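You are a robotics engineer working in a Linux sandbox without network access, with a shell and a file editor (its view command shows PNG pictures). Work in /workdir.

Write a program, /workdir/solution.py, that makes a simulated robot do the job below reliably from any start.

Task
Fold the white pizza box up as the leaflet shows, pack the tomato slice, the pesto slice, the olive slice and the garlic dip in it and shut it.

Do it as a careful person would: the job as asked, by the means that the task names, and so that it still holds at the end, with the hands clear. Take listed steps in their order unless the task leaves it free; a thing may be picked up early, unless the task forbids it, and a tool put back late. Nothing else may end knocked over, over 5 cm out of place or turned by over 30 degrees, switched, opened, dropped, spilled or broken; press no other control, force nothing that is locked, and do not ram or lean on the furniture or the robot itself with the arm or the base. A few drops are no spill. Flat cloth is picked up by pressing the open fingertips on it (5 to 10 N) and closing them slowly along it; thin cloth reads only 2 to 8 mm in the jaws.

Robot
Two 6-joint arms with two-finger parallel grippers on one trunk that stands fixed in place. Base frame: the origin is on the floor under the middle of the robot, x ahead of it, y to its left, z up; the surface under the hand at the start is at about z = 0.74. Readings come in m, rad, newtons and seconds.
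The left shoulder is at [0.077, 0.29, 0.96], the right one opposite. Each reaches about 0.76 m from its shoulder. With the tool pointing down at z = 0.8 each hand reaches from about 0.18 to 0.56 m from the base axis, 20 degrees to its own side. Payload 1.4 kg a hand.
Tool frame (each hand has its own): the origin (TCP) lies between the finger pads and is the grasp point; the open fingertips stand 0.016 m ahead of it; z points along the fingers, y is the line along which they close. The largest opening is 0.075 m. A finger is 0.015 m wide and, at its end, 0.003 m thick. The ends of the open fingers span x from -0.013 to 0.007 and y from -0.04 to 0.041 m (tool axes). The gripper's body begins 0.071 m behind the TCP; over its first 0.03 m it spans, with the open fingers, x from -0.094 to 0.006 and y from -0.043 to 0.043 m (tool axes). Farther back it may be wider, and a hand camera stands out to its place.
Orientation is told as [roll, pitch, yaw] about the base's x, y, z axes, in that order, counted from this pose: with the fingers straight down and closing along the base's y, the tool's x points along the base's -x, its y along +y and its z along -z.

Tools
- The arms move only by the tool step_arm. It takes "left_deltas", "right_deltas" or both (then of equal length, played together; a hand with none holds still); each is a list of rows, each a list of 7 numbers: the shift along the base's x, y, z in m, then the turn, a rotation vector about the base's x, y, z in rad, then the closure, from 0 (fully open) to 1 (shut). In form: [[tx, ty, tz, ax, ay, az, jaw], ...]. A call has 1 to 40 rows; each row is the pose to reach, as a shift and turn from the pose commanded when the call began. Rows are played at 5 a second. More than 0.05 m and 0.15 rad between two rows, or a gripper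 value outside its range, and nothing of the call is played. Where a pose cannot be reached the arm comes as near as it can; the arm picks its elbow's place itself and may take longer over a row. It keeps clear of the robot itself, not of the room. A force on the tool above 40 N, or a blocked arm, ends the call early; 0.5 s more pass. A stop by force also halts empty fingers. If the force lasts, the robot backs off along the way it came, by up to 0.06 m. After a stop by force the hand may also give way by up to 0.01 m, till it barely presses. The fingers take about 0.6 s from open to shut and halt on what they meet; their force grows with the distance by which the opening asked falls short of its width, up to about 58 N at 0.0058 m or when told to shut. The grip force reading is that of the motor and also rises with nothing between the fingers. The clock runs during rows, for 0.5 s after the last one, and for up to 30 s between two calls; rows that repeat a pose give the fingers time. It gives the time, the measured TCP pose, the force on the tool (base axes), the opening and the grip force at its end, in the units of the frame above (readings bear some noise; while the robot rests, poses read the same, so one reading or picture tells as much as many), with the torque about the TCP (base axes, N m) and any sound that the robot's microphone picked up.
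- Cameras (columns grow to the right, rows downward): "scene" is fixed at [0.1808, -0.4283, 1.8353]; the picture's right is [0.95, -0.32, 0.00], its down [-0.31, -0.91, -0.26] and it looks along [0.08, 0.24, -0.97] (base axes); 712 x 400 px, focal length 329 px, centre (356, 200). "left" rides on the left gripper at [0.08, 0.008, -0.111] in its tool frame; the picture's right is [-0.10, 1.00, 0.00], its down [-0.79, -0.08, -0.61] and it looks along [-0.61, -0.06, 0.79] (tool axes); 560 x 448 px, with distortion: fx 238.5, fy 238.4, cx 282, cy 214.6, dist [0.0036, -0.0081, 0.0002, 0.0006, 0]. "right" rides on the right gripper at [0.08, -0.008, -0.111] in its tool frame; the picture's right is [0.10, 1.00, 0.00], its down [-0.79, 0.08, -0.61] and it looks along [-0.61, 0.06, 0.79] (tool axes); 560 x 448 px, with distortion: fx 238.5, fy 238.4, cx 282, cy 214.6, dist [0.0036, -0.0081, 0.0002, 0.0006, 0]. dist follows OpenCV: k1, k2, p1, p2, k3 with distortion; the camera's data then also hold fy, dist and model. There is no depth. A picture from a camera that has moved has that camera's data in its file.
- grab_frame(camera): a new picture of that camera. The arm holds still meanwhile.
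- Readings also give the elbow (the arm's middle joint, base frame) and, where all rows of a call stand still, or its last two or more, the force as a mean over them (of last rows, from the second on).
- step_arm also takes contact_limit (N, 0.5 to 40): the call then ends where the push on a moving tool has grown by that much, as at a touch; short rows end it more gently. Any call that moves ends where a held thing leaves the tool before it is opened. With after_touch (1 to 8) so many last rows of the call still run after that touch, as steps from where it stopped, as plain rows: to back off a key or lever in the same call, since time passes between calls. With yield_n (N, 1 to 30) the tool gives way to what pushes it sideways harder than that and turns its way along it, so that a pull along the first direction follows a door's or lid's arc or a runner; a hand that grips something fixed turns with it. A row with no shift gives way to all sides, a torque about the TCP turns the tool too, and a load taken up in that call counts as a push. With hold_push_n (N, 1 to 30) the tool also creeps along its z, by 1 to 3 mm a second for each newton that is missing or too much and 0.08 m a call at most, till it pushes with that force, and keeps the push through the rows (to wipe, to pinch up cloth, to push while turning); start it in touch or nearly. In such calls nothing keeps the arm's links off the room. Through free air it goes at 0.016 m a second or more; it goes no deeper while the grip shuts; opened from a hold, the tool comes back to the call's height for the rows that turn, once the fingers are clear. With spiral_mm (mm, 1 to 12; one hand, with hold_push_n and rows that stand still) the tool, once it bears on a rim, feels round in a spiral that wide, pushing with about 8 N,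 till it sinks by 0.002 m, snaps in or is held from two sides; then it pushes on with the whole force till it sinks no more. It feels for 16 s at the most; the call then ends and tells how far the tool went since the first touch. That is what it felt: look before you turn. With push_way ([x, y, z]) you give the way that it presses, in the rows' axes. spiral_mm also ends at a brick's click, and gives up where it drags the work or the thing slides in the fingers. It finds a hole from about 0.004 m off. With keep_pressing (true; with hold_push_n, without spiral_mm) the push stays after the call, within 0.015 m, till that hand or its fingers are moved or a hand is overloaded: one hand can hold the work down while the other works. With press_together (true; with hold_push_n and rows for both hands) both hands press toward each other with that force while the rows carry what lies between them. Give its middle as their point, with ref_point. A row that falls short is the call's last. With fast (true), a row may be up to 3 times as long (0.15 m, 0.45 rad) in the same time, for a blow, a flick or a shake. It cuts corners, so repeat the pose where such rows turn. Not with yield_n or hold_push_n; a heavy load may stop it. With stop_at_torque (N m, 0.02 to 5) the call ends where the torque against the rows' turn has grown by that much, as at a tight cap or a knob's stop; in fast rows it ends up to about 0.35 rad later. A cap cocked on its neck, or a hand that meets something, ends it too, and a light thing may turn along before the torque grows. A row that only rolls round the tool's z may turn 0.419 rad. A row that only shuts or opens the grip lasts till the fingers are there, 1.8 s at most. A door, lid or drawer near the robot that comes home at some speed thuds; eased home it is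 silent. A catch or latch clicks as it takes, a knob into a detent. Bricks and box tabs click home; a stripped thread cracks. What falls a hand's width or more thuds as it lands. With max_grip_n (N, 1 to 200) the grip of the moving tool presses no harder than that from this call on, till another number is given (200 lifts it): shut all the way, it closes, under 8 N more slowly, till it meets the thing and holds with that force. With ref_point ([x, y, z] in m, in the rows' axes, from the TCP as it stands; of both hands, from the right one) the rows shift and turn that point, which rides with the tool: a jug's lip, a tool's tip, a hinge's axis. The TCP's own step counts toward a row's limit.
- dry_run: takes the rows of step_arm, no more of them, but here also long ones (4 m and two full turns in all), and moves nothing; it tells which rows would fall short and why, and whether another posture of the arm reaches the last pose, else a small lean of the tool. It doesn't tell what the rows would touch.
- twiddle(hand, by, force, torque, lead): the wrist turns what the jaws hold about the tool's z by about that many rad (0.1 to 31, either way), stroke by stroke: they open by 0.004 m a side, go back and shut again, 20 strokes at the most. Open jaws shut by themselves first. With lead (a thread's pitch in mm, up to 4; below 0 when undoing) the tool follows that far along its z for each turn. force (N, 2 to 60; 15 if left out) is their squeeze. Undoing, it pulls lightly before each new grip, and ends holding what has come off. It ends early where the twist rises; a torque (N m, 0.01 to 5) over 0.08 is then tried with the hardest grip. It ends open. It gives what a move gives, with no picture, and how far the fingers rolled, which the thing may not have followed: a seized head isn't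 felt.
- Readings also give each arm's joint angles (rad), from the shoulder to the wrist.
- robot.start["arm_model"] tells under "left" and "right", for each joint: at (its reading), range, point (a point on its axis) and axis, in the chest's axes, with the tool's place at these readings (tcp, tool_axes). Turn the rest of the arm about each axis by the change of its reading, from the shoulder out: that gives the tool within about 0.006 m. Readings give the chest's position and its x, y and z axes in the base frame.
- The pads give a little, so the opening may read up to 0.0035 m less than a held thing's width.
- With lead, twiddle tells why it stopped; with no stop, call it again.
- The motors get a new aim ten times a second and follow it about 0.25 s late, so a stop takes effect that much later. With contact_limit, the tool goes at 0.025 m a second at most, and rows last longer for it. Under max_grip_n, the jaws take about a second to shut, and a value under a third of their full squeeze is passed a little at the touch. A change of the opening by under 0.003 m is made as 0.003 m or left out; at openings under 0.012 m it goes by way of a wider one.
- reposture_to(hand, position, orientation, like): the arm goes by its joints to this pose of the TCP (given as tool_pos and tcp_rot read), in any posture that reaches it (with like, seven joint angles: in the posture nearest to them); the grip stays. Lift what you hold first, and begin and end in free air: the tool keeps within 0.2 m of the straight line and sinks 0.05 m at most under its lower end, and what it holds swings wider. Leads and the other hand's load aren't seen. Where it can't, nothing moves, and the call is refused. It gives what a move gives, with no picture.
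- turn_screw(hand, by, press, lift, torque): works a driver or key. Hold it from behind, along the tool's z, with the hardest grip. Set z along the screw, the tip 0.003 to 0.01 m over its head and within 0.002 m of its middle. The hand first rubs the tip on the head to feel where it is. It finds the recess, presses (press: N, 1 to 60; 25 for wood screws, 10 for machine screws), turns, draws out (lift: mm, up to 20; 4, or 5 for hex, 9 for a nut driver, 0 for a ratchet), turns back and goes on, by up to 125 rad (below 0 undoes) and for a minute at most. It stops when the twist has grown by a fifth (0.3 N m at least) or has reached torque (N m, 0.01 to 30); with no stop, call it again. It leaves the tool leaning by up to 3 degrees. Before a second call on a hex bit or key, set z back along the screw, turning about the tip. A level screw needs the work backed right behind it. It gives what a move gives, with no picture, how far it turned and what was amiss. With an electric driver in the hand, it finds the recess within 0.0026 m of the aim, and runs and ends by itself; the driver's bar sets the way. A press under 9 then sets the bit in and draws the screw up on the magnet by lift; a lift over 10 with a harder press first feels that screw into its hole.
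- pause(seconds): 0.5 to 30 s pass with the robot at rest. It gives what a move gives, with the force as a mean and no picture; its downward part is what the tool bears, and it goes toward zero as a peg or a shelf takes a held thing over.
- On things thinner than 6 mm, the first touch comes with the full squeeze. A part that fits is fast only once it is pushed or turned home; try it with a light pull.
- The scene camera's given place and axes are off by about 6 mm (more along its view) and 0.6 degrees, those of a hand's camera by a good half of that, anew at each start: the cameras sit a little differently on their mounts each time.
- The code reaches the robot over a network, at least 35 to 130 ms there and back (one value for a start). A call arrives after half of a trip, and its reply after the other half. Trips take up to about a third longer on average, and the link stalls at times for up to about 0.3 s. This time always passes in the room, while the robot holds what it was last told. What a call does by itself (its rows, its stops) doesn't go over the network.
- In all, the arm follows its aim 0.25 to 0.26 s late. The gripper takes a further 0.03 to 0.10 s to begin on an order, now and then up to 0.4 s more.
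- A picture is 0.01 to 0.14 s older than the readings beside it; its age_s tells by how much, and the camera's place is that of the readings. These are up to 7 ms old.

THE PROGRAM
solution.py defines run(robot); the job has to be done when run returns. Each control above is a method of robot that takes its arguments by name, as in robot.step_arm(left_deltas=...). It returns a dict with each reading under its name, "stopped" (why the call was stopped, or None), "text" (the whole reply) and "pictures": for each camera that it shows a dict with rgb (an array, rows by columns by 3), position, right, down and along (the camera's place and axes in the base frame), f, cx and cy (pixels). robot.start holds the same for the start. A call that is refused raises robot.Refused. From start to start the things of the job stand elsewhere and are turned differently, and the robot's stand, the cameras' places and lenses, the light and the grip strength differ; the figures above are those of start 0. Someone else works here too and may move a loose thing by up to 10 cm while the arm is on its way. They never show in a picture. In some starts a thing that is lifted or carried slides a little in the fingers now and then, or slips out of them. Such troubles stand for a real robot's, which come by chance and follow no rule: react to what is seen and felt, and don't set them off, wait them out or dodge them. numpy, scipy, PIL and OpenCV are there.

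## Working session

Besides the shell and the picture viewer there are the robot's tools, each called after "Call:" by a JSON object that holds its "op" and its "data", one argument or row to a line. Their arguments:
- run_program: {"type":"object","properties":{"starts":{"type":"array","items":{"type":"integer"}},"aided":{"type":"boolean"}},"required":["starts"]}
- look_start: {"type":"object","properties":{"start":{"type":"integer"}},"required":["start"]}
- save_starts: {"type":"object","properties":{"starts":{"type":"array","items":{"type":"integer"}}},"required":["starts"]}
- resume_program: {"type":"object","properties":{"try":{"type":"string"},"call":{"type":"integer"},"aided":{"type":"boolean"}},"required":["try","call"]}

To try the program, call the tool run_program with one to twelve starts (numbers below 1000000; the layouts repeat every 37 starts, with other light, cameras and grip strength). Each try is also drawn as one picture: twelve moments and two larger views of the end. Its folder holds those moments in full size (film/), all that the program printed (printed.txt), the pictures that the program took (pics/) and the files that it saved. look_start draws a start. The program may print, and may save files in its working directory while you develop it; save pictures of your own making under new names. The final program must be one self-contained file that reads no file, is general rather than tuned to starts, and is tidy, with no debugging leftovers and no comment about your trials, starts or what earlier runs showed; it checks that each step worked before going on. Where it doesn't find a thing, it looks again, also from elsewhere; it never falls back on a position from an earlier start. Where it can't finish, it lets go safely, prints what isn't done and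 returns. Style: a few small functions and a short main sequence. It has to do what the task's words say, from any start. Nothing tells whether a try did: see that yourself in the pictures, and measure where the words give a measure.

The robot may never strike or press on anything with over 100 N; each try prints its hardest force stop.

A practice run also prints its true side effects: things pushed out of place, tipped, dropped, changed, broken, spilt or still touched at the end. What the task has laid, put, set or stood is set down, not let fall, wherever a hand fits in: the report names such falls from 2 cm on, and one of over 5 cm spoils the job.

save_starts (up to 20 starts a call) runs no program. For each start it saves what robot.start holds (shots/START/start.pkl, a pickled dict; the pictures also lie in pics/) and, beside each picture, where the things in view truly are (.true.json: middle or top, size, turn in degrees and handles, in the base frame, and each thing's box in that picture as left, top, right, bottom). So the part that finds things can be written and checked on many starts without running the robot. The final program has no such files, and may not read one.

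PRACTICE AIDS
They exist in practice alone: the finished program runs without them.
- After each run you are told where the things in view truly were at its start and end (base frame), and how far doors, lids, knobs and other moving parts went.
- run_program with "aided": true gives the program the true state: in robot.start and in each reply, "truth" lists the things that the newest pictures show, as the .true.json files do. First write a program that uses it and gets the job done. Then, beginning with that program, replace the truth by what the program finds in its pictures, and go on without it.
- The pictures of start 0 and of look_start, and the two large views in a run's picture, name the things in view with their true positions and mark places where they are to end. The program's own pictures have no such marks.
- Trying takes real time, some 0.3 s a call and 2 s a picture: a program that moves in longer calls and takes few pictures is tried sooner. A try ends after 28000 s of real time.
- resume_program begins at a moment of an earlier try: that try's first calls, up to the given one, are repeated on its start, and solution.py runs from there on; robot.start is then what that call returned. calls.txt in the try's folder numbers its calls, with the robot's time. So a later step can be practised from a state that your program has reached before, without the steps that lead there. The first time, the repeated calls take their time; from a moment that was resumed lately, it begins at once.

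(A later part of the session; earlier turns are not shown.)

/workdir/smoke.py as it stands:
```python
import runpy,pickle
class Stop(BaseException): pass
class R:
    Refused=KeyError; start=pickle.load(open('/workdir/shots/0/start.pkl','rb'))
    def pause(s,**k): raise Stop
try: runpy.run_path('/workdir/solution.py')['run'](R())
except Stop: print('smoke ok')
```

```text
truly, at the start (base frame, m): white pizza box middle [0.393, -0.274, 0.741], turned -162.0 degrees; tomato slice middle [0.282, 0.219, 0.749], turned -92.0 degrees; white pizza box inside top [0.394, -0.276, 0.743], turned -162.0 degrees; pesto slice middle [0.266, 0.038, 0.749], turned -163.0 degrees; olive slice middle [0.47, 0.021, 0.749], turned -68.0 degrees; garlic dip middle [0.397, 0.125, 0.751], turned 91.0 degrees; white pizza box front wall middle [0.356, -0.157, 0.741], turned to 0.0 degrees (shut 90.0, open 0.0); white pizza box right side middle [0.28, -0.31, 0.741], turned to 0.0 degrees (shut 90.0, open 0.0); white pizza box wall top middle [0.347, -0.128, 0.742], turned to -0.0 degrees (shut 90.0, open 0.0); white pizza box right front ear middle [0.244, -0.193, 0.741], turned to 0.0 degrees (shut 90.0, open 0.0); white pizza box left side middle [0.506, -0.239, 0.741], turned to 0.0 degrees (shut 90.0, open 0.0); white pizza box inner wall middle [0.338, -0.1, 0.742], turned to 0.0 degrees (shut 90.0, open 0.0); white pizza box left front ear middle [0.469, -0.122, 0.742], turned to -0.0 degrees (shut 90.0, open 0.0); white pizza box back wall middle [0.43, -0.392, 0.741], turned to 0.0 degrees (shut 90.0, open 0.0); white pizza box right back ear middle [0.318, -0.427, 0.741], turned to 0.0 degrees (shut 90.0, open 0.0); white pizza box left back ear middle [0.543, -0.355, 0.741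], turned to 0.0 degrees (shut 90.0, open 0.0)
truly, at the end (base frame, m): white pizza box middle [0.406, -0.094, 0.741], turned -179.0 degrees; tomato slice middle [0.464, -0.115, 0.752], turned -179.0 degrees; white pizza box inside top [0.406, -0.095, 0.743], turned -179.0 degrees; pesto slice middle [0.354, -0.122, 0.752], turned -178.0 degrees; olive slice middle [0.408, -0.075, 0.752], turned -178.0 degrees; garlic dip middle [0.41, -0.161, 0.754], turned 45.0 degrees; white pizza box right back ear middle [0.346, -0.187, 0.768], turned to 93.0 degrees (shut 90.0, open 0.0); white pizza box back wall middle [0.408, -0.19, 0.768], turned to 90.5 degrees (shut 90.0, open 0.0); white pizza box left back ear middle [0.471, -0.184, 0.768], turned to 92.1 degrees (shut 90.0, open 0.0); white pizza box right lid wing middle [0.318, -0.098, 0.77], turned to 88.1 degrees (shut 90.0, open 0.0); white pizza box right side middle [0.314, -0.096, 0.768], turned to 89.6 degrees (shut 90.0, open 0.0); white pizza box lid middle [0.406, -0.098, 0.791], turned to 91.6 degrees (shut 90.0, open 0.0); white pizza box wall top middle [0.404, 0.0, 0.795], turned to 79.6 degrees (shut 90.0, open 0.0); white pizza box right front ear middle [0.341, -0.002, 0.768], turned to 89.6 degrees (shut 90.0, open 0.0); white pizza box front wall middle [0.403, 0.003, 0.768], turned to 89.6 degrees (shut 90.0, open 0.0); white pizza box inner wall middle [0.404, -0.004, 0.77], turned to 99.5 degrees (shut 90.0, open 0.0)
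truly, parts that move: white pizza box front wall turns from 90 (shut) to 0 (open) degrees: 0 at the start, -0.2 to 90.6 on the way, 89.6 at the end; white pizza box right side turns from 90 (shut) to 0 (open) degrees: 0 at the start, 0 to 142.4 on the way, 89.6 at the end; white pizza box wall top turns from 90 (shut) to 0 (open) degrees: -0 at the start, -0.1 to 80.6 on the way, 79.6 at the end; white pizza box right front ear turns from 90 (shut) to 0 (open) degrees: 0 at the start, -13.1 to 145.4 on the way, 89.6 at the end; white pizza box left side turns from 90 (shut) to 0 (open) degrees: 0 at the start, 0 to 147.9 on the way, 89.5 at the end; white pizza box inner wall turns from 90 (shut) to 0 (open) degrees: 0 at the start, 0 to 126.6 on the way, 99.5 at the end; white pizza box left front ear turns from 90 (shut) to 0 (open) degrees: -0 at the start, -27.8 to 148.6 on the way, 89.6 at the end; white pizza box back wall turns from 90 (shut) to 0 (open) degrees: 0 at the start, -0.7 to 90.5 on the way, 90.5 at the end
============================================================================================================================================================================================================================================================================================================================================================================================================================================================================================================================================================================================================================================================================================================================================================================================================================================================================================================================================================================================================================================================================================================================================================================================================================================================================================================================================================================================================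=======================================================================================================================================================================================================================================================================================================================================================================================================================================================================================================================================================================================================================================================================================================================================================================================================================================================================================================================================================================================================================================================================================================================================================================================

start 130: the program ran to its end; ended at 1484 s after 588 calls; force stops 0; side effects: none; picture: runs/089_start130/film.png
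truly, at the start (base frame, m): white pizza box middle [0.459, -0.079, 0.741], turned 156.0 degrees; tomato slice middle [0.55, 0.249, 0.749], turned 10.0 degrees; white pizza box inside top [0.458, -0.081, 0.743], turned 156.0 degrees; pesto slice middle [0.442, 0.277, 0.749], turned 25.0 degrees; olive slice middle [0.696, 0.218, 0.749], turned -58.0 degrees; garlic dip middle [0.402, 0.161, 0.751], turned 90.0 degrees; white pizza box right back ear middle [0.301, -0.143, 0.741], turned to 0.0 degrees (shut 90.0, open 0.0); white pizza box right side middle [0.351, -0.031, 0.741], turned to 0.0 degrees (shut 90.0, open 0.0); white pizza box back wall middle [0.409, -0.192, 0.741], turned to -0.0 degrees (shut 90.0, open 0.0); white pizza box right lid wing middle [0.26, -0.259, 0.741], turned to 0.0 degrees (shut 90.0, open 0.0); white pizza box right front ear middle [0.402, 0.081, 0.741], turned to -0.0 degrees (shut 90.0, open 0.0); white pizza box lid middle [0.36, -0.299, 0.741], turned to 0.0 degrees (shut 90.0, open 0.0); white pizza box front wall middle [0.51, 0.033, 0.741], turned to -0.0 degrees (shut 90.0, open 0.0); white pizza box left back ear middle [0.517, -0.239, 0.741], turned to 0.0 degrees (shut 90.0, open 0.0); white pizza box left side middle [0.567, -0.128, 0.741], turned to 0.0 degrees (shut 90.0, open 0.0); white pizza box wall top middle [0.522, 0.06, 0.741], turned to -0.0 degrees (shut 90.0, open 0.0)
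truly, at the end (base frame, m): white pizza box middle [0.381, -0.093, 0.741], turned 180.0 degrees; tomato slice middle [0.436, -0.119, 0.752], turned 0.0 degrees; white pizza box inside top [0.381, -0.095, 0.743], turned 180.0 degrees; pesto slice middle [0.328, -0.121, 0.752], turned 0.0 degrees; olive slice middle [0.382, -0.07, 0.752], turned -180.0 degrees; garlic dip middle [0.381, -0.163, 0.754], turned 47.0 degrees; white pizza box right back ear middle [0.319, -0.186, 0.768], turned to 90.6 degrees (shut 90.0, open 0.0); white pizza box back wall middle [0.381, -0.19, 0.768], turned to 90.5 degrees (shut 90.0, open 0.0); white pizza box left back ear middle [0.443, -0.186, 0.768], turned to 90.6 degrees (shut 90.0, open 0.0); white pizza box right lid wing middle [0.294, -0.095, 0.77], turned to 88.3 degrees (shut 90.0, open 0.0); white pizza box lid middle [0.381, -0.098, 0.791], turned to 91.6 degrees (shut 90.0, open 0.0); white pizza box right side middle [0.289, -0.093, 0.768], turned to 89.5 degrees (shut 90.0, open 0.0); white pizza box wall top middle [0.381, 0.0, 0.795], turned to 87.2 degrees (shut 90.0, open 0.0); white pizza box right front ear middle [0.319, 0.0, 0.768], turned to 89.6 degrees (shut 90.0, open 0.0); white pizza box front wall middle [0.381, 0.003, 0.768], turned to 89.5 degrees (shut 90.0, open 0.0); white pizza box inner wall middle [0.381, -0.004, 0.769], turned to 92.0 degrees (shut 90.0, open 0.0)
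truly, parts that move: white pizza box right back ear turns from 90 (shut) to 0 (open) degrees: 0 at the start, -4.7 to 156.3 on the way, 90.6 at the end; white pizza box right side turns from 90 (shut) to 0 (open) degrees: 0 at the start, 0 to 137.7 on the way, 89.5 at the end; white pizza box back wall turns from 90 (shut) to 0 (open) degrees: -0 at the start, -0.3 to 90.5 on the way, 90.5 at the end; white pizza box right lid wing turns from 90 (shut) to 0 (open) degrees: 0 at the start, 0 to 148.8 on the way, 88.3 at the end; white pizza box right front ear turns from 90 (shut) to 0 (open) degrees: -0 at the start, -4.6 to 143.3 on the way, 89.6 at the end; white pizza box lid turns from 90 (shut) to 0 (open) degrees: 0 at the start, -1.7 to 91.6 on the way, 91.6 at the end; white pizza box front wall turns from 90 (shut) to 0 (open) degrees: -0 at the start, -0.1 to 90.6 on the way, 89.5 at the end; white pizza box left back ear turns from 90 (shut) to 0 (open) degrees: 0 at the start, -11.1 to 155.8 on the way, 90.6 at the end
======================================================================================================================================================================================================================================================================================================================================================================================================================================================================================================================================================================================================================================================================================================================================================================================================================================================================================================================================================================================================================================================================================================================================================================================================================================================================================================================================================================================================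=============================================================================================================================================================================================================================================================================================================================================================================================================================================================================================================================================================================================================================================================================================================================================================================================================================================================================================================================================================================================================================================================================================================================================================================================
```

```bash
cd /workdir && cat final.py && wc -l src/*.py && grep -h "\[!\|MISHAP\|alike" runs/089_*/printed.txt | cut -c1-200 | head -60
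```

```text
import glob,re,py_compile
src=''.join(open(f).read() for f in sorted(glob.glob('/workdir/src/[a-w]_*.py')))
src=''.join(l for l in src.splitlines(True) if not re.match(r'\s*(note|save)\(',l) and not l.rstrip().endswith('# dev'))
src=src.replace('except Failed as mishap:','except Failed:')
open('/workdir/solution.py','w').write(src); py_compile.compile('/workdir/solution.py',doraise=True)
print(len(src.splitlines()),'lines; longest',max(map(len,src.splitlines())))
  241 src/a_arm.py
   97 src/b_box.py
  269 src/c_see.py
  123 src/d_find.py
  205 src/e_job.py
  158 src/f_fold.py
  260 src/g_two.py
  263 src/h_food.py
   55 src/m_main.py
   59 src/y_dev.py
 1730 total
[! 262  heard: click, click] clicks 2 | 90 89 91 g10/0 F4,0,25 box378,-99,1 
[! 389  3 (right hand): the force on the tool passed its limit at 40 N ] near wing 0 (0, 1, 0) lev -0.5 gap 68/68 top 47 is 2 -> 2 | 1 g75/0 F1,1,0 box370,-95,-1 
alike 0.95 down 42.4/4.5   in box 0.23 pull [-3.2 -2. ] true [ 2 21 12  0  0]
far side 15 (0, 1, 0) lev -1.6 gap 68/68 [! 109  13 (right hand): LEFT] top 67 is 28 -> 29 | 28 g74/0 F1,0,1 box397,-211,13 
[! 146  2 (right hand): the force on the tool passed its limit at 40 N ] near side -0 (0, -1, 0) lev -1.0 gap 69/68 top 40 is 0 -> 0 | 0 g75/0 F-1,0,0 box382,-215,13 
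near side 24 (0, 1, 0) lev -0.8 gap 67/68 [! 214  10 (right hand): the force on the tool passed its limit at 40 N ] top 77 is 27 -> 29 | 27 g75/0 F-1,0,0 box426,-211,13 
near side 29 (0, 1, 0) lev -1.1 gap 68/68 [! 226  13 (right hand): LEFT] top 85 is 39 -> 40 | 38 g75/0 F-2,1,0 box440,-210,12 
[! 359  heard: click, click] clicks 2 | 90 79 100 g11/0 F1,0,0 box402,-91,1 
far wing 19 (0, -1, 0) lev -1.0 gap 68/68 [! 447  12 (right hand): the force on the tool passed its limit at 40 N ] top 82 is 37 -> 37 | 37 g75/0 F-4,-1,-1 box397,-88,-1 
alike 0.85 down 43.7/2.8   in box 0.20 pull [-0.4 -4.2] true [ 0 25 12  0  0]
[! 294  heard: click, click] clicks 2 | 90 89 91 g10/0 F2,1,25 box383,-86,3 
flap 19 (0, -1, 0) lev -1.5 gap 68/68 [! 344  15 (right hand): LEFT] top 82 is 41 -> 42 | 41 g75/0 F-3,1,0 box383,-77,3 
[! 557  14 (left hand): LEFT] gar 0.23 moved [-0.7 -1.5] err [ 9.1 -8.1] gar 0.25 moved [ 0.1 -0.1] err [ 9.2 -8.1] (30, 0, 0) gap 50.0/9.9
alike 0.92 down 43.1/3.7   in box 0.17 pull [ 0.9 -4.6] true [-2 25 12  0  0]
near side 79 (0, 1, 0) lev -1.2 gap 59/61 [! 222  6 (right hand): the force on the tool passed its limit at 40 N ] top 158 is 96 -> 79 | 80 g75/0 F-1,0,0 box417,-343,-6 
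near side 79 (0, 1, 0) lev -1.4 gap 59/61 [! 234  3 (right hand): the force on the tool passed its limit at 40 N ] top 158 is 90 -> 80 | 80 g75/0 F-1,0,0 box424,-344,-7 
[! 351  heard: click, click] clicks 2 | 90 89 91 g10/0 F1,3,26 box380,-101,1 
alike 0.95 down 42.9/3.2   in box 0.24 pull [ 0.  -5.2] true [-1 27 12  0  0]
far side 31 (0, 1, 0) lev -0.3 gap 65/68 [! 162  8 (right hand): the force on the tool passed its limit at 40 N ] top 86 is 34 -> 34 | 33 g75/0 F-1,-1,-1 box379,-250,-8 
far side 54 (0, 1, 0) lev 0.1 gap 63/69 [! 186  17 (right hand): LEFT] top 153 is 116 -> 72 | 71 g75/0 F-2,-1,0 box359,-247,-7 
far side 72 (0, 1, 0) lev -0.7 gap 62/68 [! 198  20 (right hand): LEFT] top 153 is 122    seek right 42/422 -> 271/371 [-29.9   1.4   2.3]
[! 384  heard: click, click] clicks 2 | 90 85 96 g10/0 F1,2,22 box385,-104,2 
alike 0.84 down 42.8/3.6   in box 0.23 pull [-1.1 -1. ] true [-2 20 12  1  0]
[! 134  4 (right hand): the force on the tool passed its limit at 40 N ] far side 31 (0, 1, 0) lev -1.5 gap 64/68 top 86 is 84 -> 47 | 46 g75/0 F2,-1,1 box399,-217,5 
[! 163  2 (right hand): the force on the tool passed its limit at 40 N ] near side -0 (0, -1, 0) lev -0.6 gap 70/68 top 41 is 41 -> 16 | 15 g73/0 F1,-1,-1 box390,-218,5 
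near side 16 (0, -1, 0) lev -1.3 gap 67/68 [! 179  13 (right hand): LEFT] top 68 is 26 -> 28 | 26 g75/0 F-1,-1,0 box401,-218,5 
[! 190  3 (right hand): the force on the tool passed its limit at 40 N ] near side 28 (0, 1, 0) lev -1.0 gap 66/68 top 82 is 68 -> 37 | 36 g75/0 F0,0,0 box414,-217,4 
[! 338  heard: click, click] clicks 2 | 90 79 100 g12/0 F3,-2,2 box398,-92,3 
far wing 8 (0, -1, 0) lev -0.7 gap 68/68 [! 430  13 (right hand): LEFT] top 68 is 32 -> 31 | 32 g75/0 F4,-1,1 box393,-86,1 
{see 577 l 86/188 [-8.2 -3.1  0. ] wall top 78+10} alike 0.97 down 43.5/2.7 {see 584 l 110/152 [-8.2 -3.3  0. ] wall top 78+10}   in box 0.25 pull [-0.9 -3.7] true [ 0 23 12  0  0]
[! 304  heard: click, click] clicks 2 | 90 88 92 g10/0 F2,3,26 box379,-102,1 
flap 20 (0, -1, 0) lev -1.3 gap 68/68 [! 353  13 (right hand): LEFT] top 83 is 37 -> 38 | 37 g75/0 F-2,0,0 box378,-85,1 
alike 0.98 down 41.6/5.1   in box 0.23 pull [-3.7 -3.9] true [ 2 25 12  1  0]
far side -0 (0, 1, 0) lev -0.3 gap 67/68 [! 79  8 (right hand): the force on the tool passed its limit at 40 N ] top 39 is 15 -> 14 | 15 g75/0 F0,0,1 box392,-275,18 
far side 14 (0, 1, 0) lev -1.0 gap 66/68 [! 91  14 (right hand): LEFT] top 64 is 28 -> 27 | 28 g75/0 F2,1,-1 box383,-279,18 
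far side 46 (0, 1, 0) lev -1.1 gap 65/69 [! 118  10 (right hand): the force on the tool passed its limit at 40 N ] top 153 is 113 {see 124 r 231/359 [-7.   2.9  0.1] far side 62-67} -> -5 | 62 g74/0 F
far side 63 (0, 1, 0) lev -1.5 gap 65/69 [! 144  19 (right hand): LEFT] top 153 is 120 -> 75 | 75 g75/0 F0,0,0 box353,-293,21 
[! 179  4 (right hand): the force on the tool passed its limit at 40 N ] near side -0 (0, -1, 0) lev -0.5 gap 64/68 top 37 is 41 -> 18 | 16 g75/0 F0,0,0 box397,-296,19 
[! 316  heard: click, click] [! 317  left hand out of reach, approached as far as the arm can: row 1 (row 1: the arm can't take that pose from this posture; short by 0.0 m and 0.052 rad)]    seek righ
alike 0.95 down 42.8/4.1   in box 0.24 pull [-4.  2.] true [ 4 17 12 -1  0]
far side 50 (0, -1, 0) lev -0.8 gap 65/69 [! 108  40 (right hand): LEFT] top 153 is 123 -> 82 | 82 g75/0 F2,0,0 box365,-136,-6 
[! 131  1 (right hand): the force on the tool passed its limit at 40 N ] near side -0 (0, 1, 0) lev -0.7 gap 72/68 top 42 is 1 -> 1 | 1 g73/0 F0,-1,0 box385,-153,-8 
[! 281  heard: click, click] clicks 2 | 90 89 92 g10/0 F3,1,28 box390,-93,2 
far wing 10 (0, -1, 0) lev -0.7 gap 69/68 [! 369  13 (right hand): LEFT] top 72 is 32 -> 31 | 32 g74/0 F-2,0,-1 box387,-90,1 
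near wing 19 (0, 1, 0) lev 0.9 gap 69/68 [! 419  13 (right hand): LEFT] top 83 is 41 -> 40 | 41 g75/0 F1,-1,0 box390,-89,2 
alike 0.93 down 43.5/3.0   in box 0.17 pull [ 2.6 -3.9] true [-1 25 12  0  0]
[! 262  heard: click, click] clicks 2 | 90 89 91 g12/0 F2,1,26 box387,-99,0 
[! 445  7 (left hand): LEFT] gar 0.26 moved [-0.1 -1.7] err [-2.3  2.5] gar 0.23 moved [ 0.1 -1.4] err [-2.2  1.1] (30, 0, 0) gap 50.2/6.6
alike 0.28 down 43.3/2.6 MISHAP the olive slice hangs askew in the fingers | g74/0 F0,0,1 box381,-94,0 
alike 0.95 down 42.7/3.3   in box 0.24 pull [-1.1 -3.9] true [ 1 24 12  0  0]
[! 178  4 (right hand): the force on the tool passed its limit at 49 N ] near side 4 (0, 1, 0) lev -0.0 gap 66/67 top 43 is 41 -> 16 | 15 g75/0 F-2,0,1 box409,-279,15 
near side 16 (0, 1, 0) lev -0.6 gap 71/68 [! 192  13 (right hand): LEFT] top 71 is 31 -> 32 | 31 g75/0 F-1,0,0 box415,-278,15 
[! 336  heard: click, click] [! 337  left hand out of reach, approached as far as the arm can: row 1 (row 1: the arm can't take that pose from this posture; short by 0.0 m and 0.052 rad)]    seek righ
far wing 19 (0, -1, 0) lev -0.7 gap 68/68 [! 440  13 (right hand): LEFT] top 82 is 37 -> 37 | 37 g75/0 F2,1,0 box394,-89,-1 
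alike 0.92 down 43.6/2.9   in box 0.23 pull [-3.6 -2.5] true [ 3 23 12  0  0]
[! 134  4 (right hand): the force on the tool passed its limit at 40 N ] near side -0 (0, -1, 0) lev 0.5 gap 68/68 top 40 is 41 -> 16 | 15 g75/0 F0,-1,0 box393,-233,25 
hold 0.1 [0.5 0.8 0.3] [! 271  38 (left hand): LEFT] -> [54, 27, 60] | 50 34 58 g75/0 F-2,-2,-1 box393,-92,-1 
MISHAP the front wall's tabs do not lock | g75/0 F-2,-2,-1 box393,-92,-1 
hold 0.3 [-2.  1. -0.] [! 293  14 (left hand): LEFT] -> [52, 25, 66] | 50 34 58 g73/0 F1,0,-1 box392,-92,-1 
MISHAP the front wall's tabs do not lock | g73/0 F1,0,-1 box392,-92,-1 
```

```bash
cd /workdir && python3 final.py && python3 smoke.py && sed -n 1,420p solution.py
```

```text
1643 lines; longest 142
smoke ok
"""Folds the pizza box, packs the three slices and the dip, and shuts the lid.

Lengths are in mm, angles in degrees unless named otherwise, forces in N.
The box frame has its origin under the middle of the floor panel, Y toward the
front wall and X to the side that is farther from the robot.
"""
from collections import namedtuple
from contextlib import suppress

import cv2
import numpy as np
from scipy.ndimage import map_coordinates
from scipy.spatial.distance import cdist
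from scipy.spatial.transform import Rotation

X, Y, Z = np.eye(3)
TABLE = 740.0
HANDS = ("left", "right")
DOWN = np.diag([-1.0, 1.0, -1.0])


class Failed(Exception):
    """A step cannot be finished."""


def spin(vector):
    """Rotation matrix of a rotation vector in rad."""
    return cv2.Rodrigues(np.asarray(vector, float))[0]


def turn(axis, degrees):
    return spin(np.multiply(axis, np.radians(degrees)))


def between(start, end):
    """Rotation vector in rad that takes one orientation to another."""
    return Rotation.from_matrix(end @ start.T).as_rotvec()


def sin(degrees):
    return np.sin(np.radians(degrees))


def cos(degrees):
    return np.cos(np.radians(degrees))


def unit(vector):
    return vector / (np.linalg.norm(vector, axis=-1, keepdims=True) + 1e-12)


# ---------------------------------------------------------------- the arms

SHOULDER = {"left": np.array([60.0, 300, 960]), "right": np.array([60.0, -300, 960])}
UPPER, FORE, WRIST, ELBOW_BEND = 264.0, 252.2, 74.0, 0.2403
WRIST_TO_TCP = np.array([44.0, 0, 166.3])
JOINT_LIMIT = np.array([2.5, 2.059, 3.054, 1.536, 1.536, 2.059])
STIFFNESS = np.array([360, 360, 360, 14, 14, 10]) * 1e3      # of the joints, N mm per rad
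FLEX = np.array([0, 0.5, 1.2, 9, 9, 0]) * 1e-6               # bending the motors do not read, rad per N mm
TIP, OPEN, FULL_GRIP = 15.5, 75.0, 200
PLATE_FRONT, PLATE_BOTTOM = 180, 815                         # the room that the robot keeps round its own plate

# A place for the hand: tool point `at` is at `point` and pushes on what it touches with `push`.
Aim = namedtuple("Aim", "point rot gap at push", defaults=(OPEN, (0, 0, TIP), (0, 0, 0)))


def joints(hand, pos, rot):
    """Joint angles in rad for a TCP pose, and how far (rad) they keep from their limits."""
    wrist = pos - rot @ WRIST_TO_TCP - SHOULDER[hand]
    azimuth = np.arctan2(wrist[1], wrist[0])
    local = spin(-azimuth * Z) @ rot
    pitch = np.arctan2(local[0, 2], local[2, 2]) % (2 * np.pi)
    side = np.arcsin(np.clip(local[1, 2], -1, 1))
    rest = (spin(pitch * Y) @ spin(-side * X)).T @ local
    out = np.hypot(*wrist[:2]) - 20 - WRIST * np.sin(pitch)
    up = wrist[2] - WRIST * np.cos(pitch)
    span = np.hypot(out, up)
    elbow = np.arccos(np.clip((span ** 2 - UPPER ** 2 - FORE ** 2) / (2 * UPPER * FORE), -1, 1))
    lift = np.arctan2(out, up) - np.arctan2(FORE * np.sin(elbow), UPPER + FORE * np.cos(elbow))
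    q = np.array([azimuth, lift, elbow + ELBOW_BEND, pitch - lift - elbow - ELBOW_BEND, side,
                  np.arctan2(rest[1, 0], rest[0, 0])])
    return q, min((UPPER + FORE - span) / 100, *(JOINT_LIMIT - abs(q)))


def links(hand, q):
    """TCP pose, and a point on each joint's axis and its direction."""
    base = spin(q[0] * Z)
    shoulder = SHOULDER[hand] + base @ (20 * X)
    elbow = shoulder + base @ spin(q[1] * Y) @ (UPPER * Z)
    knuckle = elbow + base @ spin((q[1] + q[2] - ELBOW_BEND) * Y) @ (FORE * Z)
    pitched = base @ spin(q[1:4].sum() * Y)
    wrist = knuckle + pitched @ (WRIST * Z)
    rot = pitched @ spin(-q[4] * X) @ spin(q[5] * Z)
    points = np.array([SHOULDER[hand], shoulder, elbow, knuckle, wrist, wrist])
    axes = np.array([Z, base @ Y, base @ Y, base @ Y, -pitched @ X, rot @ Z])
    return wrist + rot @ WRIST_TO_TCP, rot, points, axes


def torques(hand, q, point=(0, 0, 0), force=(0, 0, 0)):
    """Joint torques in N mm from the arm's weight, and from a force on the tool."""
    _, rot, points, axes = links(hand, q)

    def moments(place, load):
        return np.sum(np.cross(place - points, load) * axes, axis=1)

    masses = ((2, 1.5, points[1:3].mean(0)), (3, 1.5, points[2:4].mean(0)), (4, 0.4, points[4]),
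              (5, 0.8, points[4] + rot @ (10, 0, 80)))
    weight = sum(moments(place, -9.8 * mass * Z) * (np.arange(6) < upto) for upto, mass, place in masses)
    return weight, moments(point, force)


def true_pose(hand, q, fault):
    """Where the TCP is when the motors read q; fault holds joint offsets, base tilt and a shift."""
    pos, rot, _, _ = links(hand, q + fault[:6] + FLEX * torques(hand, q)[0])
    tilt = spin(fault[6:9])
    return SHOULDER[hand] + tilt @ (pos - SHOULDER[hand]) + fault[9:12], tilt @ rot


def hand_points(gap):
    """Points on the gripper and its camera, in the tool frame."""
    points = [(x, y, z) for x in np.linspace(-94, 6, 5) for y in (-45, 0, 45) for z in (-71, -101)]
    points += [(x, y, z) for x in (-73, -44, -15, 30) for y in (-25, 25) for z in (-130, -180)]
    points += [(x, y, z) for x in (65, 100) for y in (-22, 22) for z in (-105, -135)]
    for z, back, thick in ((0, -20, 7), (-22, -40, 13), (-39, -60, 19), (-54, -94, 24)):
        points += [(x, s * (gap / 2 + thick), z) for x in (back, back / 2, 6) for s in (1, -1)]
    return np.array(points, float)


def hand_at(aim):
    return aim.point + (hand_points(aim.gap) - aim.at) @ aim.rot.T


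def arm_balls(hand, q, gap):
    """Centres and radii of balls that fill the arm and mark the hand."""
    pos, rot, points, _ = links(hand, q)
    spine = np.vstack([points[1:5], pos + rot @ (-44, 0, -110)])
    centres = np.vstack([np.linspace(a, b, count) for a, b, count in zip(spine, spine[1:], (8, 8, 3, 3))])
    fingers = pos + np.vstack([hand_points(gap), (0, 0, TIP)]) @ rot.T
    return np.vstack([centres, fingers]), np.r_[np.full(len(centres), 40), np.full(len(fingers), 5)]


def read_pose(reply, hand):
    return (np.multiply(reply[hand + "_tool_pos"], 1000),
            Rotation.from_euler("xyz", reply[hand + "_tcp_rot"]).as_matrix() @ DOWN)


class Arm:
    """Moves one hand to true places, allowing for its faults and for the give of its joints."""

    def __init__(self, robot, hand, fault):
        self.robot, self.hand, self.fault = robot, hand, fault
        self.reply = robot.start
        self.ordered = read_pose(robot.start, hand)
        self.ordered_gap, self.grip, self.clicks = OPEN, FULL_GRIP, 0
        self.trim = np.zeros(3)      # what a close look showed the tool to be off by, here

    @property
    def gap(self):
        return self.reply[self.hand + "_finger_gap"] * 1000

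    @property
    def force(self):
        return np.array(self.reply[self.hand + "_force"])

    @property
    def squeeze(self):
        return self.reply[self.hand + "_grip_force"]

    def keep_gap(self, ease):
        """From now on the fingers stay where they are, or a step wider: told to shut they would creep into a soft thing."""
        self.ordered_gap = self.gap + 3.1 if ease else self.gap - self.squeeze / 10

    def where(self, at=(0, 0, TIP)):
        """True place of a tool point, and the tool's orientation."""
        pos, rot = true_pose(self.hand, joints(self.hand, *read_pose(self.reply, self.hand))[0], self.fault)
        return pos + self.trim + rot @ at, rot

    def order_for(self, aim):
        """Joint angles to order for an aim, their margin to the arm's limits, and the angles that will be read."""
        tilt = spin(-self.fault[6:9])
        pos = aim.point - aim.rot @ aim.at - self.fault[9:12] - self.trim
        q, margin = joints(self.hand, SHOULDER[self.hand] + tilt @ (pos - SHOULDER[self.hand]), tilt @ aim.rot)
        weight, load = torques(self.hand, q, aim.point, aim.push)
        read = q - self.fault[:6] - FLEX * (weight - load)
        order = read + load / STIFFNESS
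        return order, min(margin, *(JOINT_LIMIT - abs(order)), order[2] - ELBOW_BEND - 0.1), read

    def miss(self, aim):
        """How far the tool point lies from its aim."""
        (pos, rot), (due, due_rot, _, _) = read_pose(self.reply, self.hand), links(self.hand, self.order_for(aim)[2])
        return pos - due + (rot - due_rot) @ aim.at

    def margin(self, aims):
        """How well the aims keep from the joints' limits (rad) and from the robot's plate (100 mm)."""
        points = np.vstack([hand_at(aim) for aim in aims])
        return min(np.maximum(points[:, 0] - PLATE_FRONT, PLATE_BOTTOM - points[:, 2]).min() / 100,
                   *(self.order_for(aim)[1] for aim in aims))

    def poses_to(self, start, q, speed):
        """Poses from start to the joint angles q: straight, or by the joints where the turn is large or the line out of reach."""
        end, q0 = links(self.hand, q)[:2], joints(self.hand, *start)[0]
        shift, swing = end[0] - start[0], between(start[1], end[1])
        count = int(max(np.linalg.norm(shift) * 5 / speed, np.linalg.norm(swing) / min(0.14, speed / 700))) + 1
        line = [(start[0] + shift * (i + 1) / count, spin(swing * (i + 1) / count) @ start[1]) for i in range(count)]
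        if abs(q - q0)[[0, 4, 5]].max() < 0.6 and all(joints(self.hand, *pose)[1] > 0.01 for pose in line[:-1]):
            return line
        count = int(max(count - 1, abs(q - q0).sum() / 0.145, np.linalg.norm(shift) / 30)) + 1
        return [links(self.hand, q0 + (q - q0) * (i + 1) / count)[:2] for i in range(count)]

    def move(self, aims, speed=220, wait=0.0, grip=None):
        """Goes through the aims at speed mm/s and rests wait seconds; False if it was stopped.

        A limit on the grip's force lasts till the fingers have been opened.
        """
        self.grip = grip or (self.grip if self.ordered_gap < 55 else FULL_GRIP)
        steps = [(self.ordered, self.ordered_gap)]
        for aim in aims:
            q, margin, _ = self.order_for(aim)
            if margin < 0:
                raise Failed(f"the {self.hand} arm does not reach {np.round(aim.point)}")
            poses = self.poses_to(steps[-1][0], q, speed)
            steps += zip(poses, np.linspace(steps[-1][1], aim.gap, len(poses) + 1)[1:])
        steps = steps[1:] + steps[-1:] * round(wait * 5)
        return all(self.play(steps[i:i + 40]) for i in range(0, len(steps), 40))

    def play(self, steps):
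        start = self.ordered
        rows = [np.r_[(pos - start[0]) / 1000, between(start[1], rot), np.clip(1 - gap / OPEN, 0, 1)].tolist()
                for (pos, rot), gap in steps]
        try:
            self.reply = self.robot.step_arm(**{self.hand + "_deltas": rows}, max_grip_n=self.grip)
        except self.robot.Refused as refusal:
            raise Failed(f"a move was refused: {refusal}") from refusal
        self.ordered, self.ordered_gap = steps[-1]
        self.clicks += str(self.reply.get("heard")).count("click")
        short = "out of reach" in self.reply["text"]
        if short or self.reply["stopped"]:
            self.ordered = read_pose(self.reply, self.hand)
        if short:
            raise Failed(f"the {self.hand} arm falls short of its aim")
        return not self.reply["stopped"]


# ---------------------------------------------------------------- the blank

CARD = 3.0
# A panel hangs on its parent by a crease through `hinge`; flat, it extends from there along `out`.
Panel = namedtuple("Panel", "parent hinge out corners")


def whole(half):
    return half + [(-x, y) for x, y in half[::-1]]


def blank():
    panels = {
        "floor": Panel(None, (0, 0), (0, 1), whole([(91.5, 96.5), (91.5, -96.5)])),
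        "front wall": Panel("floor", (0, 96.5), (0, 1), whole([(93, 149.5), (93, 96.5)])),
        "wall top": Panel("front wall", (0, 149.5), (0, 1), whole([(88.5, 156.5), (88.5, 149.5)])),
        "inner wall": Panel("wall top", (0, 156.5), (0, 1), whole([(85, 207), (88, 156.5)])),
        "back wall": Panel("floor", (0, -96.5), (0, -1), whole([(91.5, -96.5), (91.5, -149.5)])),
        "lid": Panel("back wall", (0, -149.5), (0, -1), whole([(87, -149.5), (87, -333)])),
        "flap": Panel("lid", (0, -333), (0, -1), whole([(82, -333), (70, -378)])),
    }
    ear = [(94.5, 93), (94.5, 152), (131, 152), (143, 134), (143, 93)]
    wing = [(87, -155), (95, -157), (104, -163), (113, -173), (122, -185), (132, -204), (132, -309), (87, -326)]
    for name, s in (("far", 1), ("near", -1)):
        side = name + " side"
        panels[side] = Panel("floor", (91.5 * s, 0), (s, 0), [(x * s, y) for x, y in
                                                              ((91.5, 93), (145, 93), (145, -93), (91.5, -93))])
        panels[name + " wing"] = Panel("lid", (87 * s, -250), (s, 0), [(x * s, y) for x, y in wing])
        for end, e in (("front", 1), ("back", -1)):
            panels[f"{name} {end} ear"] = Panel(side, (118 * s, 93 * e), (0, e), [(x * s, y * e) for x, y in ear])
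    return {name: p._replace(corners=np.float32(p.corners)) for name, p in panels.items()}


PANELS = blank()
NAMES = list(PANELS)


def panel_edges():
    """Points round each panel: its number, the panel creased to it there (or -1), flat place and outward direction."""
    found = []
    slots = [np.float32([(s - 18.3, 87.3), (s + 18.3, 87.3), (s + 18.3, 91.7), (s - 18.3, 91.7)]) for s in (-50.4, 50.4)]
    shapes = [(i, p.corners, 1) for i, p in enumerate(PANELS.values())] + [(0, slot, -1) for slot in slots]
    for number, corners, sense in shapes:
        for a, b in zip(corners, np.roll(corners, -1, 0)):
            out = unit(b - a)[::-1] * (1, -1) * sense * np.sign(cv2.contourArea(corners, True))
            count = max(1, int(np.linalg.norm(b - a) / 6))
            for point in a + np.outer((np.arange(count) + 0.5) / count, b - a):
                partner = max(i if i != number and cv2.pointPolygonTest(p.corners, tuple(point + 0.5 * out), False) >= 0
                              else -1 for i, p in enumerate(PANELS.values()))
                beyond = 1.0 if partner >= 0 else 2.5 * (point[1] > 206.9 and 34 < abs(point[0]) < 66)
                found.append((number, partner, *(point + beyond * out), 0, *out, 0))
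    found = np.array(found)
    return found[:, 0].astype(int), found[:, 1].astype(int), found[:, 2:5], found[:, 5:]


EDGE_PANEL, EDGE_PARTNER, EDGE_POINT, EDGE_OUT = panel_edges()


def lineage(name):
    return [] if name is None else [name] + lineage(PANELS[name].parent)


CARRIES = np.array([[other in lineage(name) for other in NAMES] for name in NAMES])


def panel_frames(place, angles):
    """Origin and axes of each panel's flat coordinates, for the box at (x, y, yaw) with these crease angles."""
    frames = {None: (np.array([place[0], place[1], TABLE + CARD / 2]), turn(Z, place[2]))}
    for (name, panel), angle in zip(PANELS.items(), angles):
        origin, axes = frames[panel.parent]
        hinge, fold = np.r_[panel.hinge, 0], turn(np.cross([*panel.out, 0], Z), angle)
        frames[name] = origin + axes @ (hinge - fold @ hinge), axes @ fold
    return np.array([frames[n][0] for n in NAMES]), np.array([frames[n][1] for n in NAMES])


def hidden(points, eye, origins, axes):
    """Which points lie behind a panel, seen from the eye."""
    covered = np.zeros(len(points), bool)
    for panel, origin, frame in zip(PANELS.values(), origins, axes):
        far, near = (points - origin) @ frame, (eye - origin) @ frame
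        cross = far + (near - far) * (far[:, 2] / (far[:, 2] - near[2] + 1e-9))[:, None]
        sides = np.roll(panel.corners, -1, 0) - panel.corners
        arms = cross[:, None, :2] - panel.corners
        wind = sides[:, 0] * arms[..., 1] - sides[:, 1] * arms[..., 0]
        covered |= (far[:, 2] * near[2] < 0) & ((wind > 0).all(1) | (wind < 0).all(1))
    return covered


def distance_to(points, panel, origin, frame):
    """Distances of points from a panel's middle plane, within its outline."""
    local = (points - origin) @ frame
    outward = unit(np.roll(panel.corners, -1, 0) - panel.corners)[:, ::-1] * (1, -1)
    outward = outward * np.sign(cv2.contourArea(panel.corners, True))
    beyond = np.sum((local[:, None, :2] - panel.corners) * outward, -1).max(1)
    return np.hypot(np.maximum(beyond, 0), local[:, 2])


# ---------------------------------------------------------------- seeing

PLACE, ANGLES, SLACK = slice(0, 3), slice(3, 18), slice(18, 24)
MOUNT = {"scene": slice(24, 30), "left": slice(30, 36), "right": slice(36, 42)}
FAULT = {"left": slice(42, 54), "right": slice(54, 66)}
REACHES = (30, 20, 12, 8, 5, 3)                              # pixels within which an edge is sought, round by round
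FINGER = np.array([(-51.7, 39.5, -39.6), (-9.8, 37.7, 9.6), (3.5, 38.9, 16.3), (3.5, 41.9, 16.8), (3.5, 46.4, -10.4),
                   (3.5, 64.5, -52.8)])                     # outline of an open finger, tool frame


def told_pose(picture):
    axes = np.array([picture["right"], picture["down"], picture["along"]]).T
    return np.multiply(picture["position"], 1000), Rotation.from_matrix(axes).as_matrix()


def project(picture, eye, axes, points):
    local = (points - eye) @ axes
    flat = local[..., :2] / np.maximum(local[..., 2:], 1)
    k1, k2 = picture.get("dist", (0, 0))[:2]
    r2 = np.minimum((flat ** 2).sum(-1, keepdims=True), 3)
    return flat * (1 + k1 * r2 + k2 * r2 ** 2) * picture["f"] + (picture["cx"] - 0.5, picture["cy"] - 0.5)


def peak(before, top, after):
    """Offset of a parabola's vertex from the middle of three samples."""
    return np.clip(0.5 * (before - after) / (before - 2 * top + after - 1e-6), -1, 1)


def slopes(function, state, indices):
    base, steps = function(state), np.eye(len(state))[indices] * 1e-4
    table = np.zeros((len(base), len(state)))
    table[:, indices] = np.transpose([function(state + step) - base for step in steps]) / 1e-4
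    return table


def find_edges(image, pixels, normals, reach):
    """How far along each normal white card gives way to something brown or dark, and whether it does."""
    steps = np.arange(-reach - 3.5, reach + 3.6, 0.5)
    line = pixels[:, None] + normals[:, None] * steps[:, None]
    red, blue = (map_coordinates(image[..., c], [line[..., 1], line[..., 0]], order=1, mode="nearest") for c in (0, 2))
    warm = (red - blue) / (red + 20)
    fall = blue[:, 4:-8] - blue[:, 8:-4]
    ends = (np.maximum(warm[:, 12:], warm[:, 9:-3]) - warm[:, :-12] > 0.11) | (blue[:, 9:-3] < 0.72 * blue[:, :-12])
    ends &= warm[:, 1:-11] < 0.3
    strength = np.minimum(fall / (blue[:, 2:-10] + 30), 0.3) * ends * (1 - 0.4 * abs(steps[6:-6]) / reach)
    rows, best = np.arange(len(line)), strength.argmax(1)
    found = strength[rows, best] > 0.08
    for _ in range(4):
        best = np.clip(best, 1, fall.shape[1] - 2)
        around = [fall[rows, best + k] for k in (-1, 0, 1)]
        offset = steps[6 + best] + 0.5 * peak(*around)
        best = best + np.argmax(around, 0) - 1
    return offset, found


class Sight:
    """Keeps track of the box's place and creases, and of the faults of arms and cameras (a Kalman filter)."""

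    def __init__(self, robot):
        self.robot = robot
        self.state, spread = np.zeros(66), np.zeros(66)
        spread[PLACE], spread[ANGLES], spread[MOUNT["scene"]] = (40, 40, 5), 0.2, [8] * 3 + [0.012] * 3
        self.mount, self.lens = {}, {}
        self.load = None             # points on the food that the left hand holds
        for hand in HANDS:
            spread[MOUNT[hand]] = [3.5] * 3 + [0.006] * 3
            spread[FAULT[hand]] = [0.015] * 3 + [0.03] * 3 + [0.01] * 3 + [1.5] * 3
            self.state[FAULT[hand]][7] = -0.02
        self.cover = np.diag(spread ** 2)

    def angle(self, name):
        return self.state[ANGLES][NAMES.index(name)]

    def expect(self, name, angle, spread):
        """A crease was worked on: it should now stand near this angle."""
        index = ANGLES.start + NAMES.index(name)
        self.state[index], self.cover[index], self.cover[:, index] = angle, 0, 0
        self.cover[index, index] = spread ** 2

    def loosen(self, shift, twist):
```

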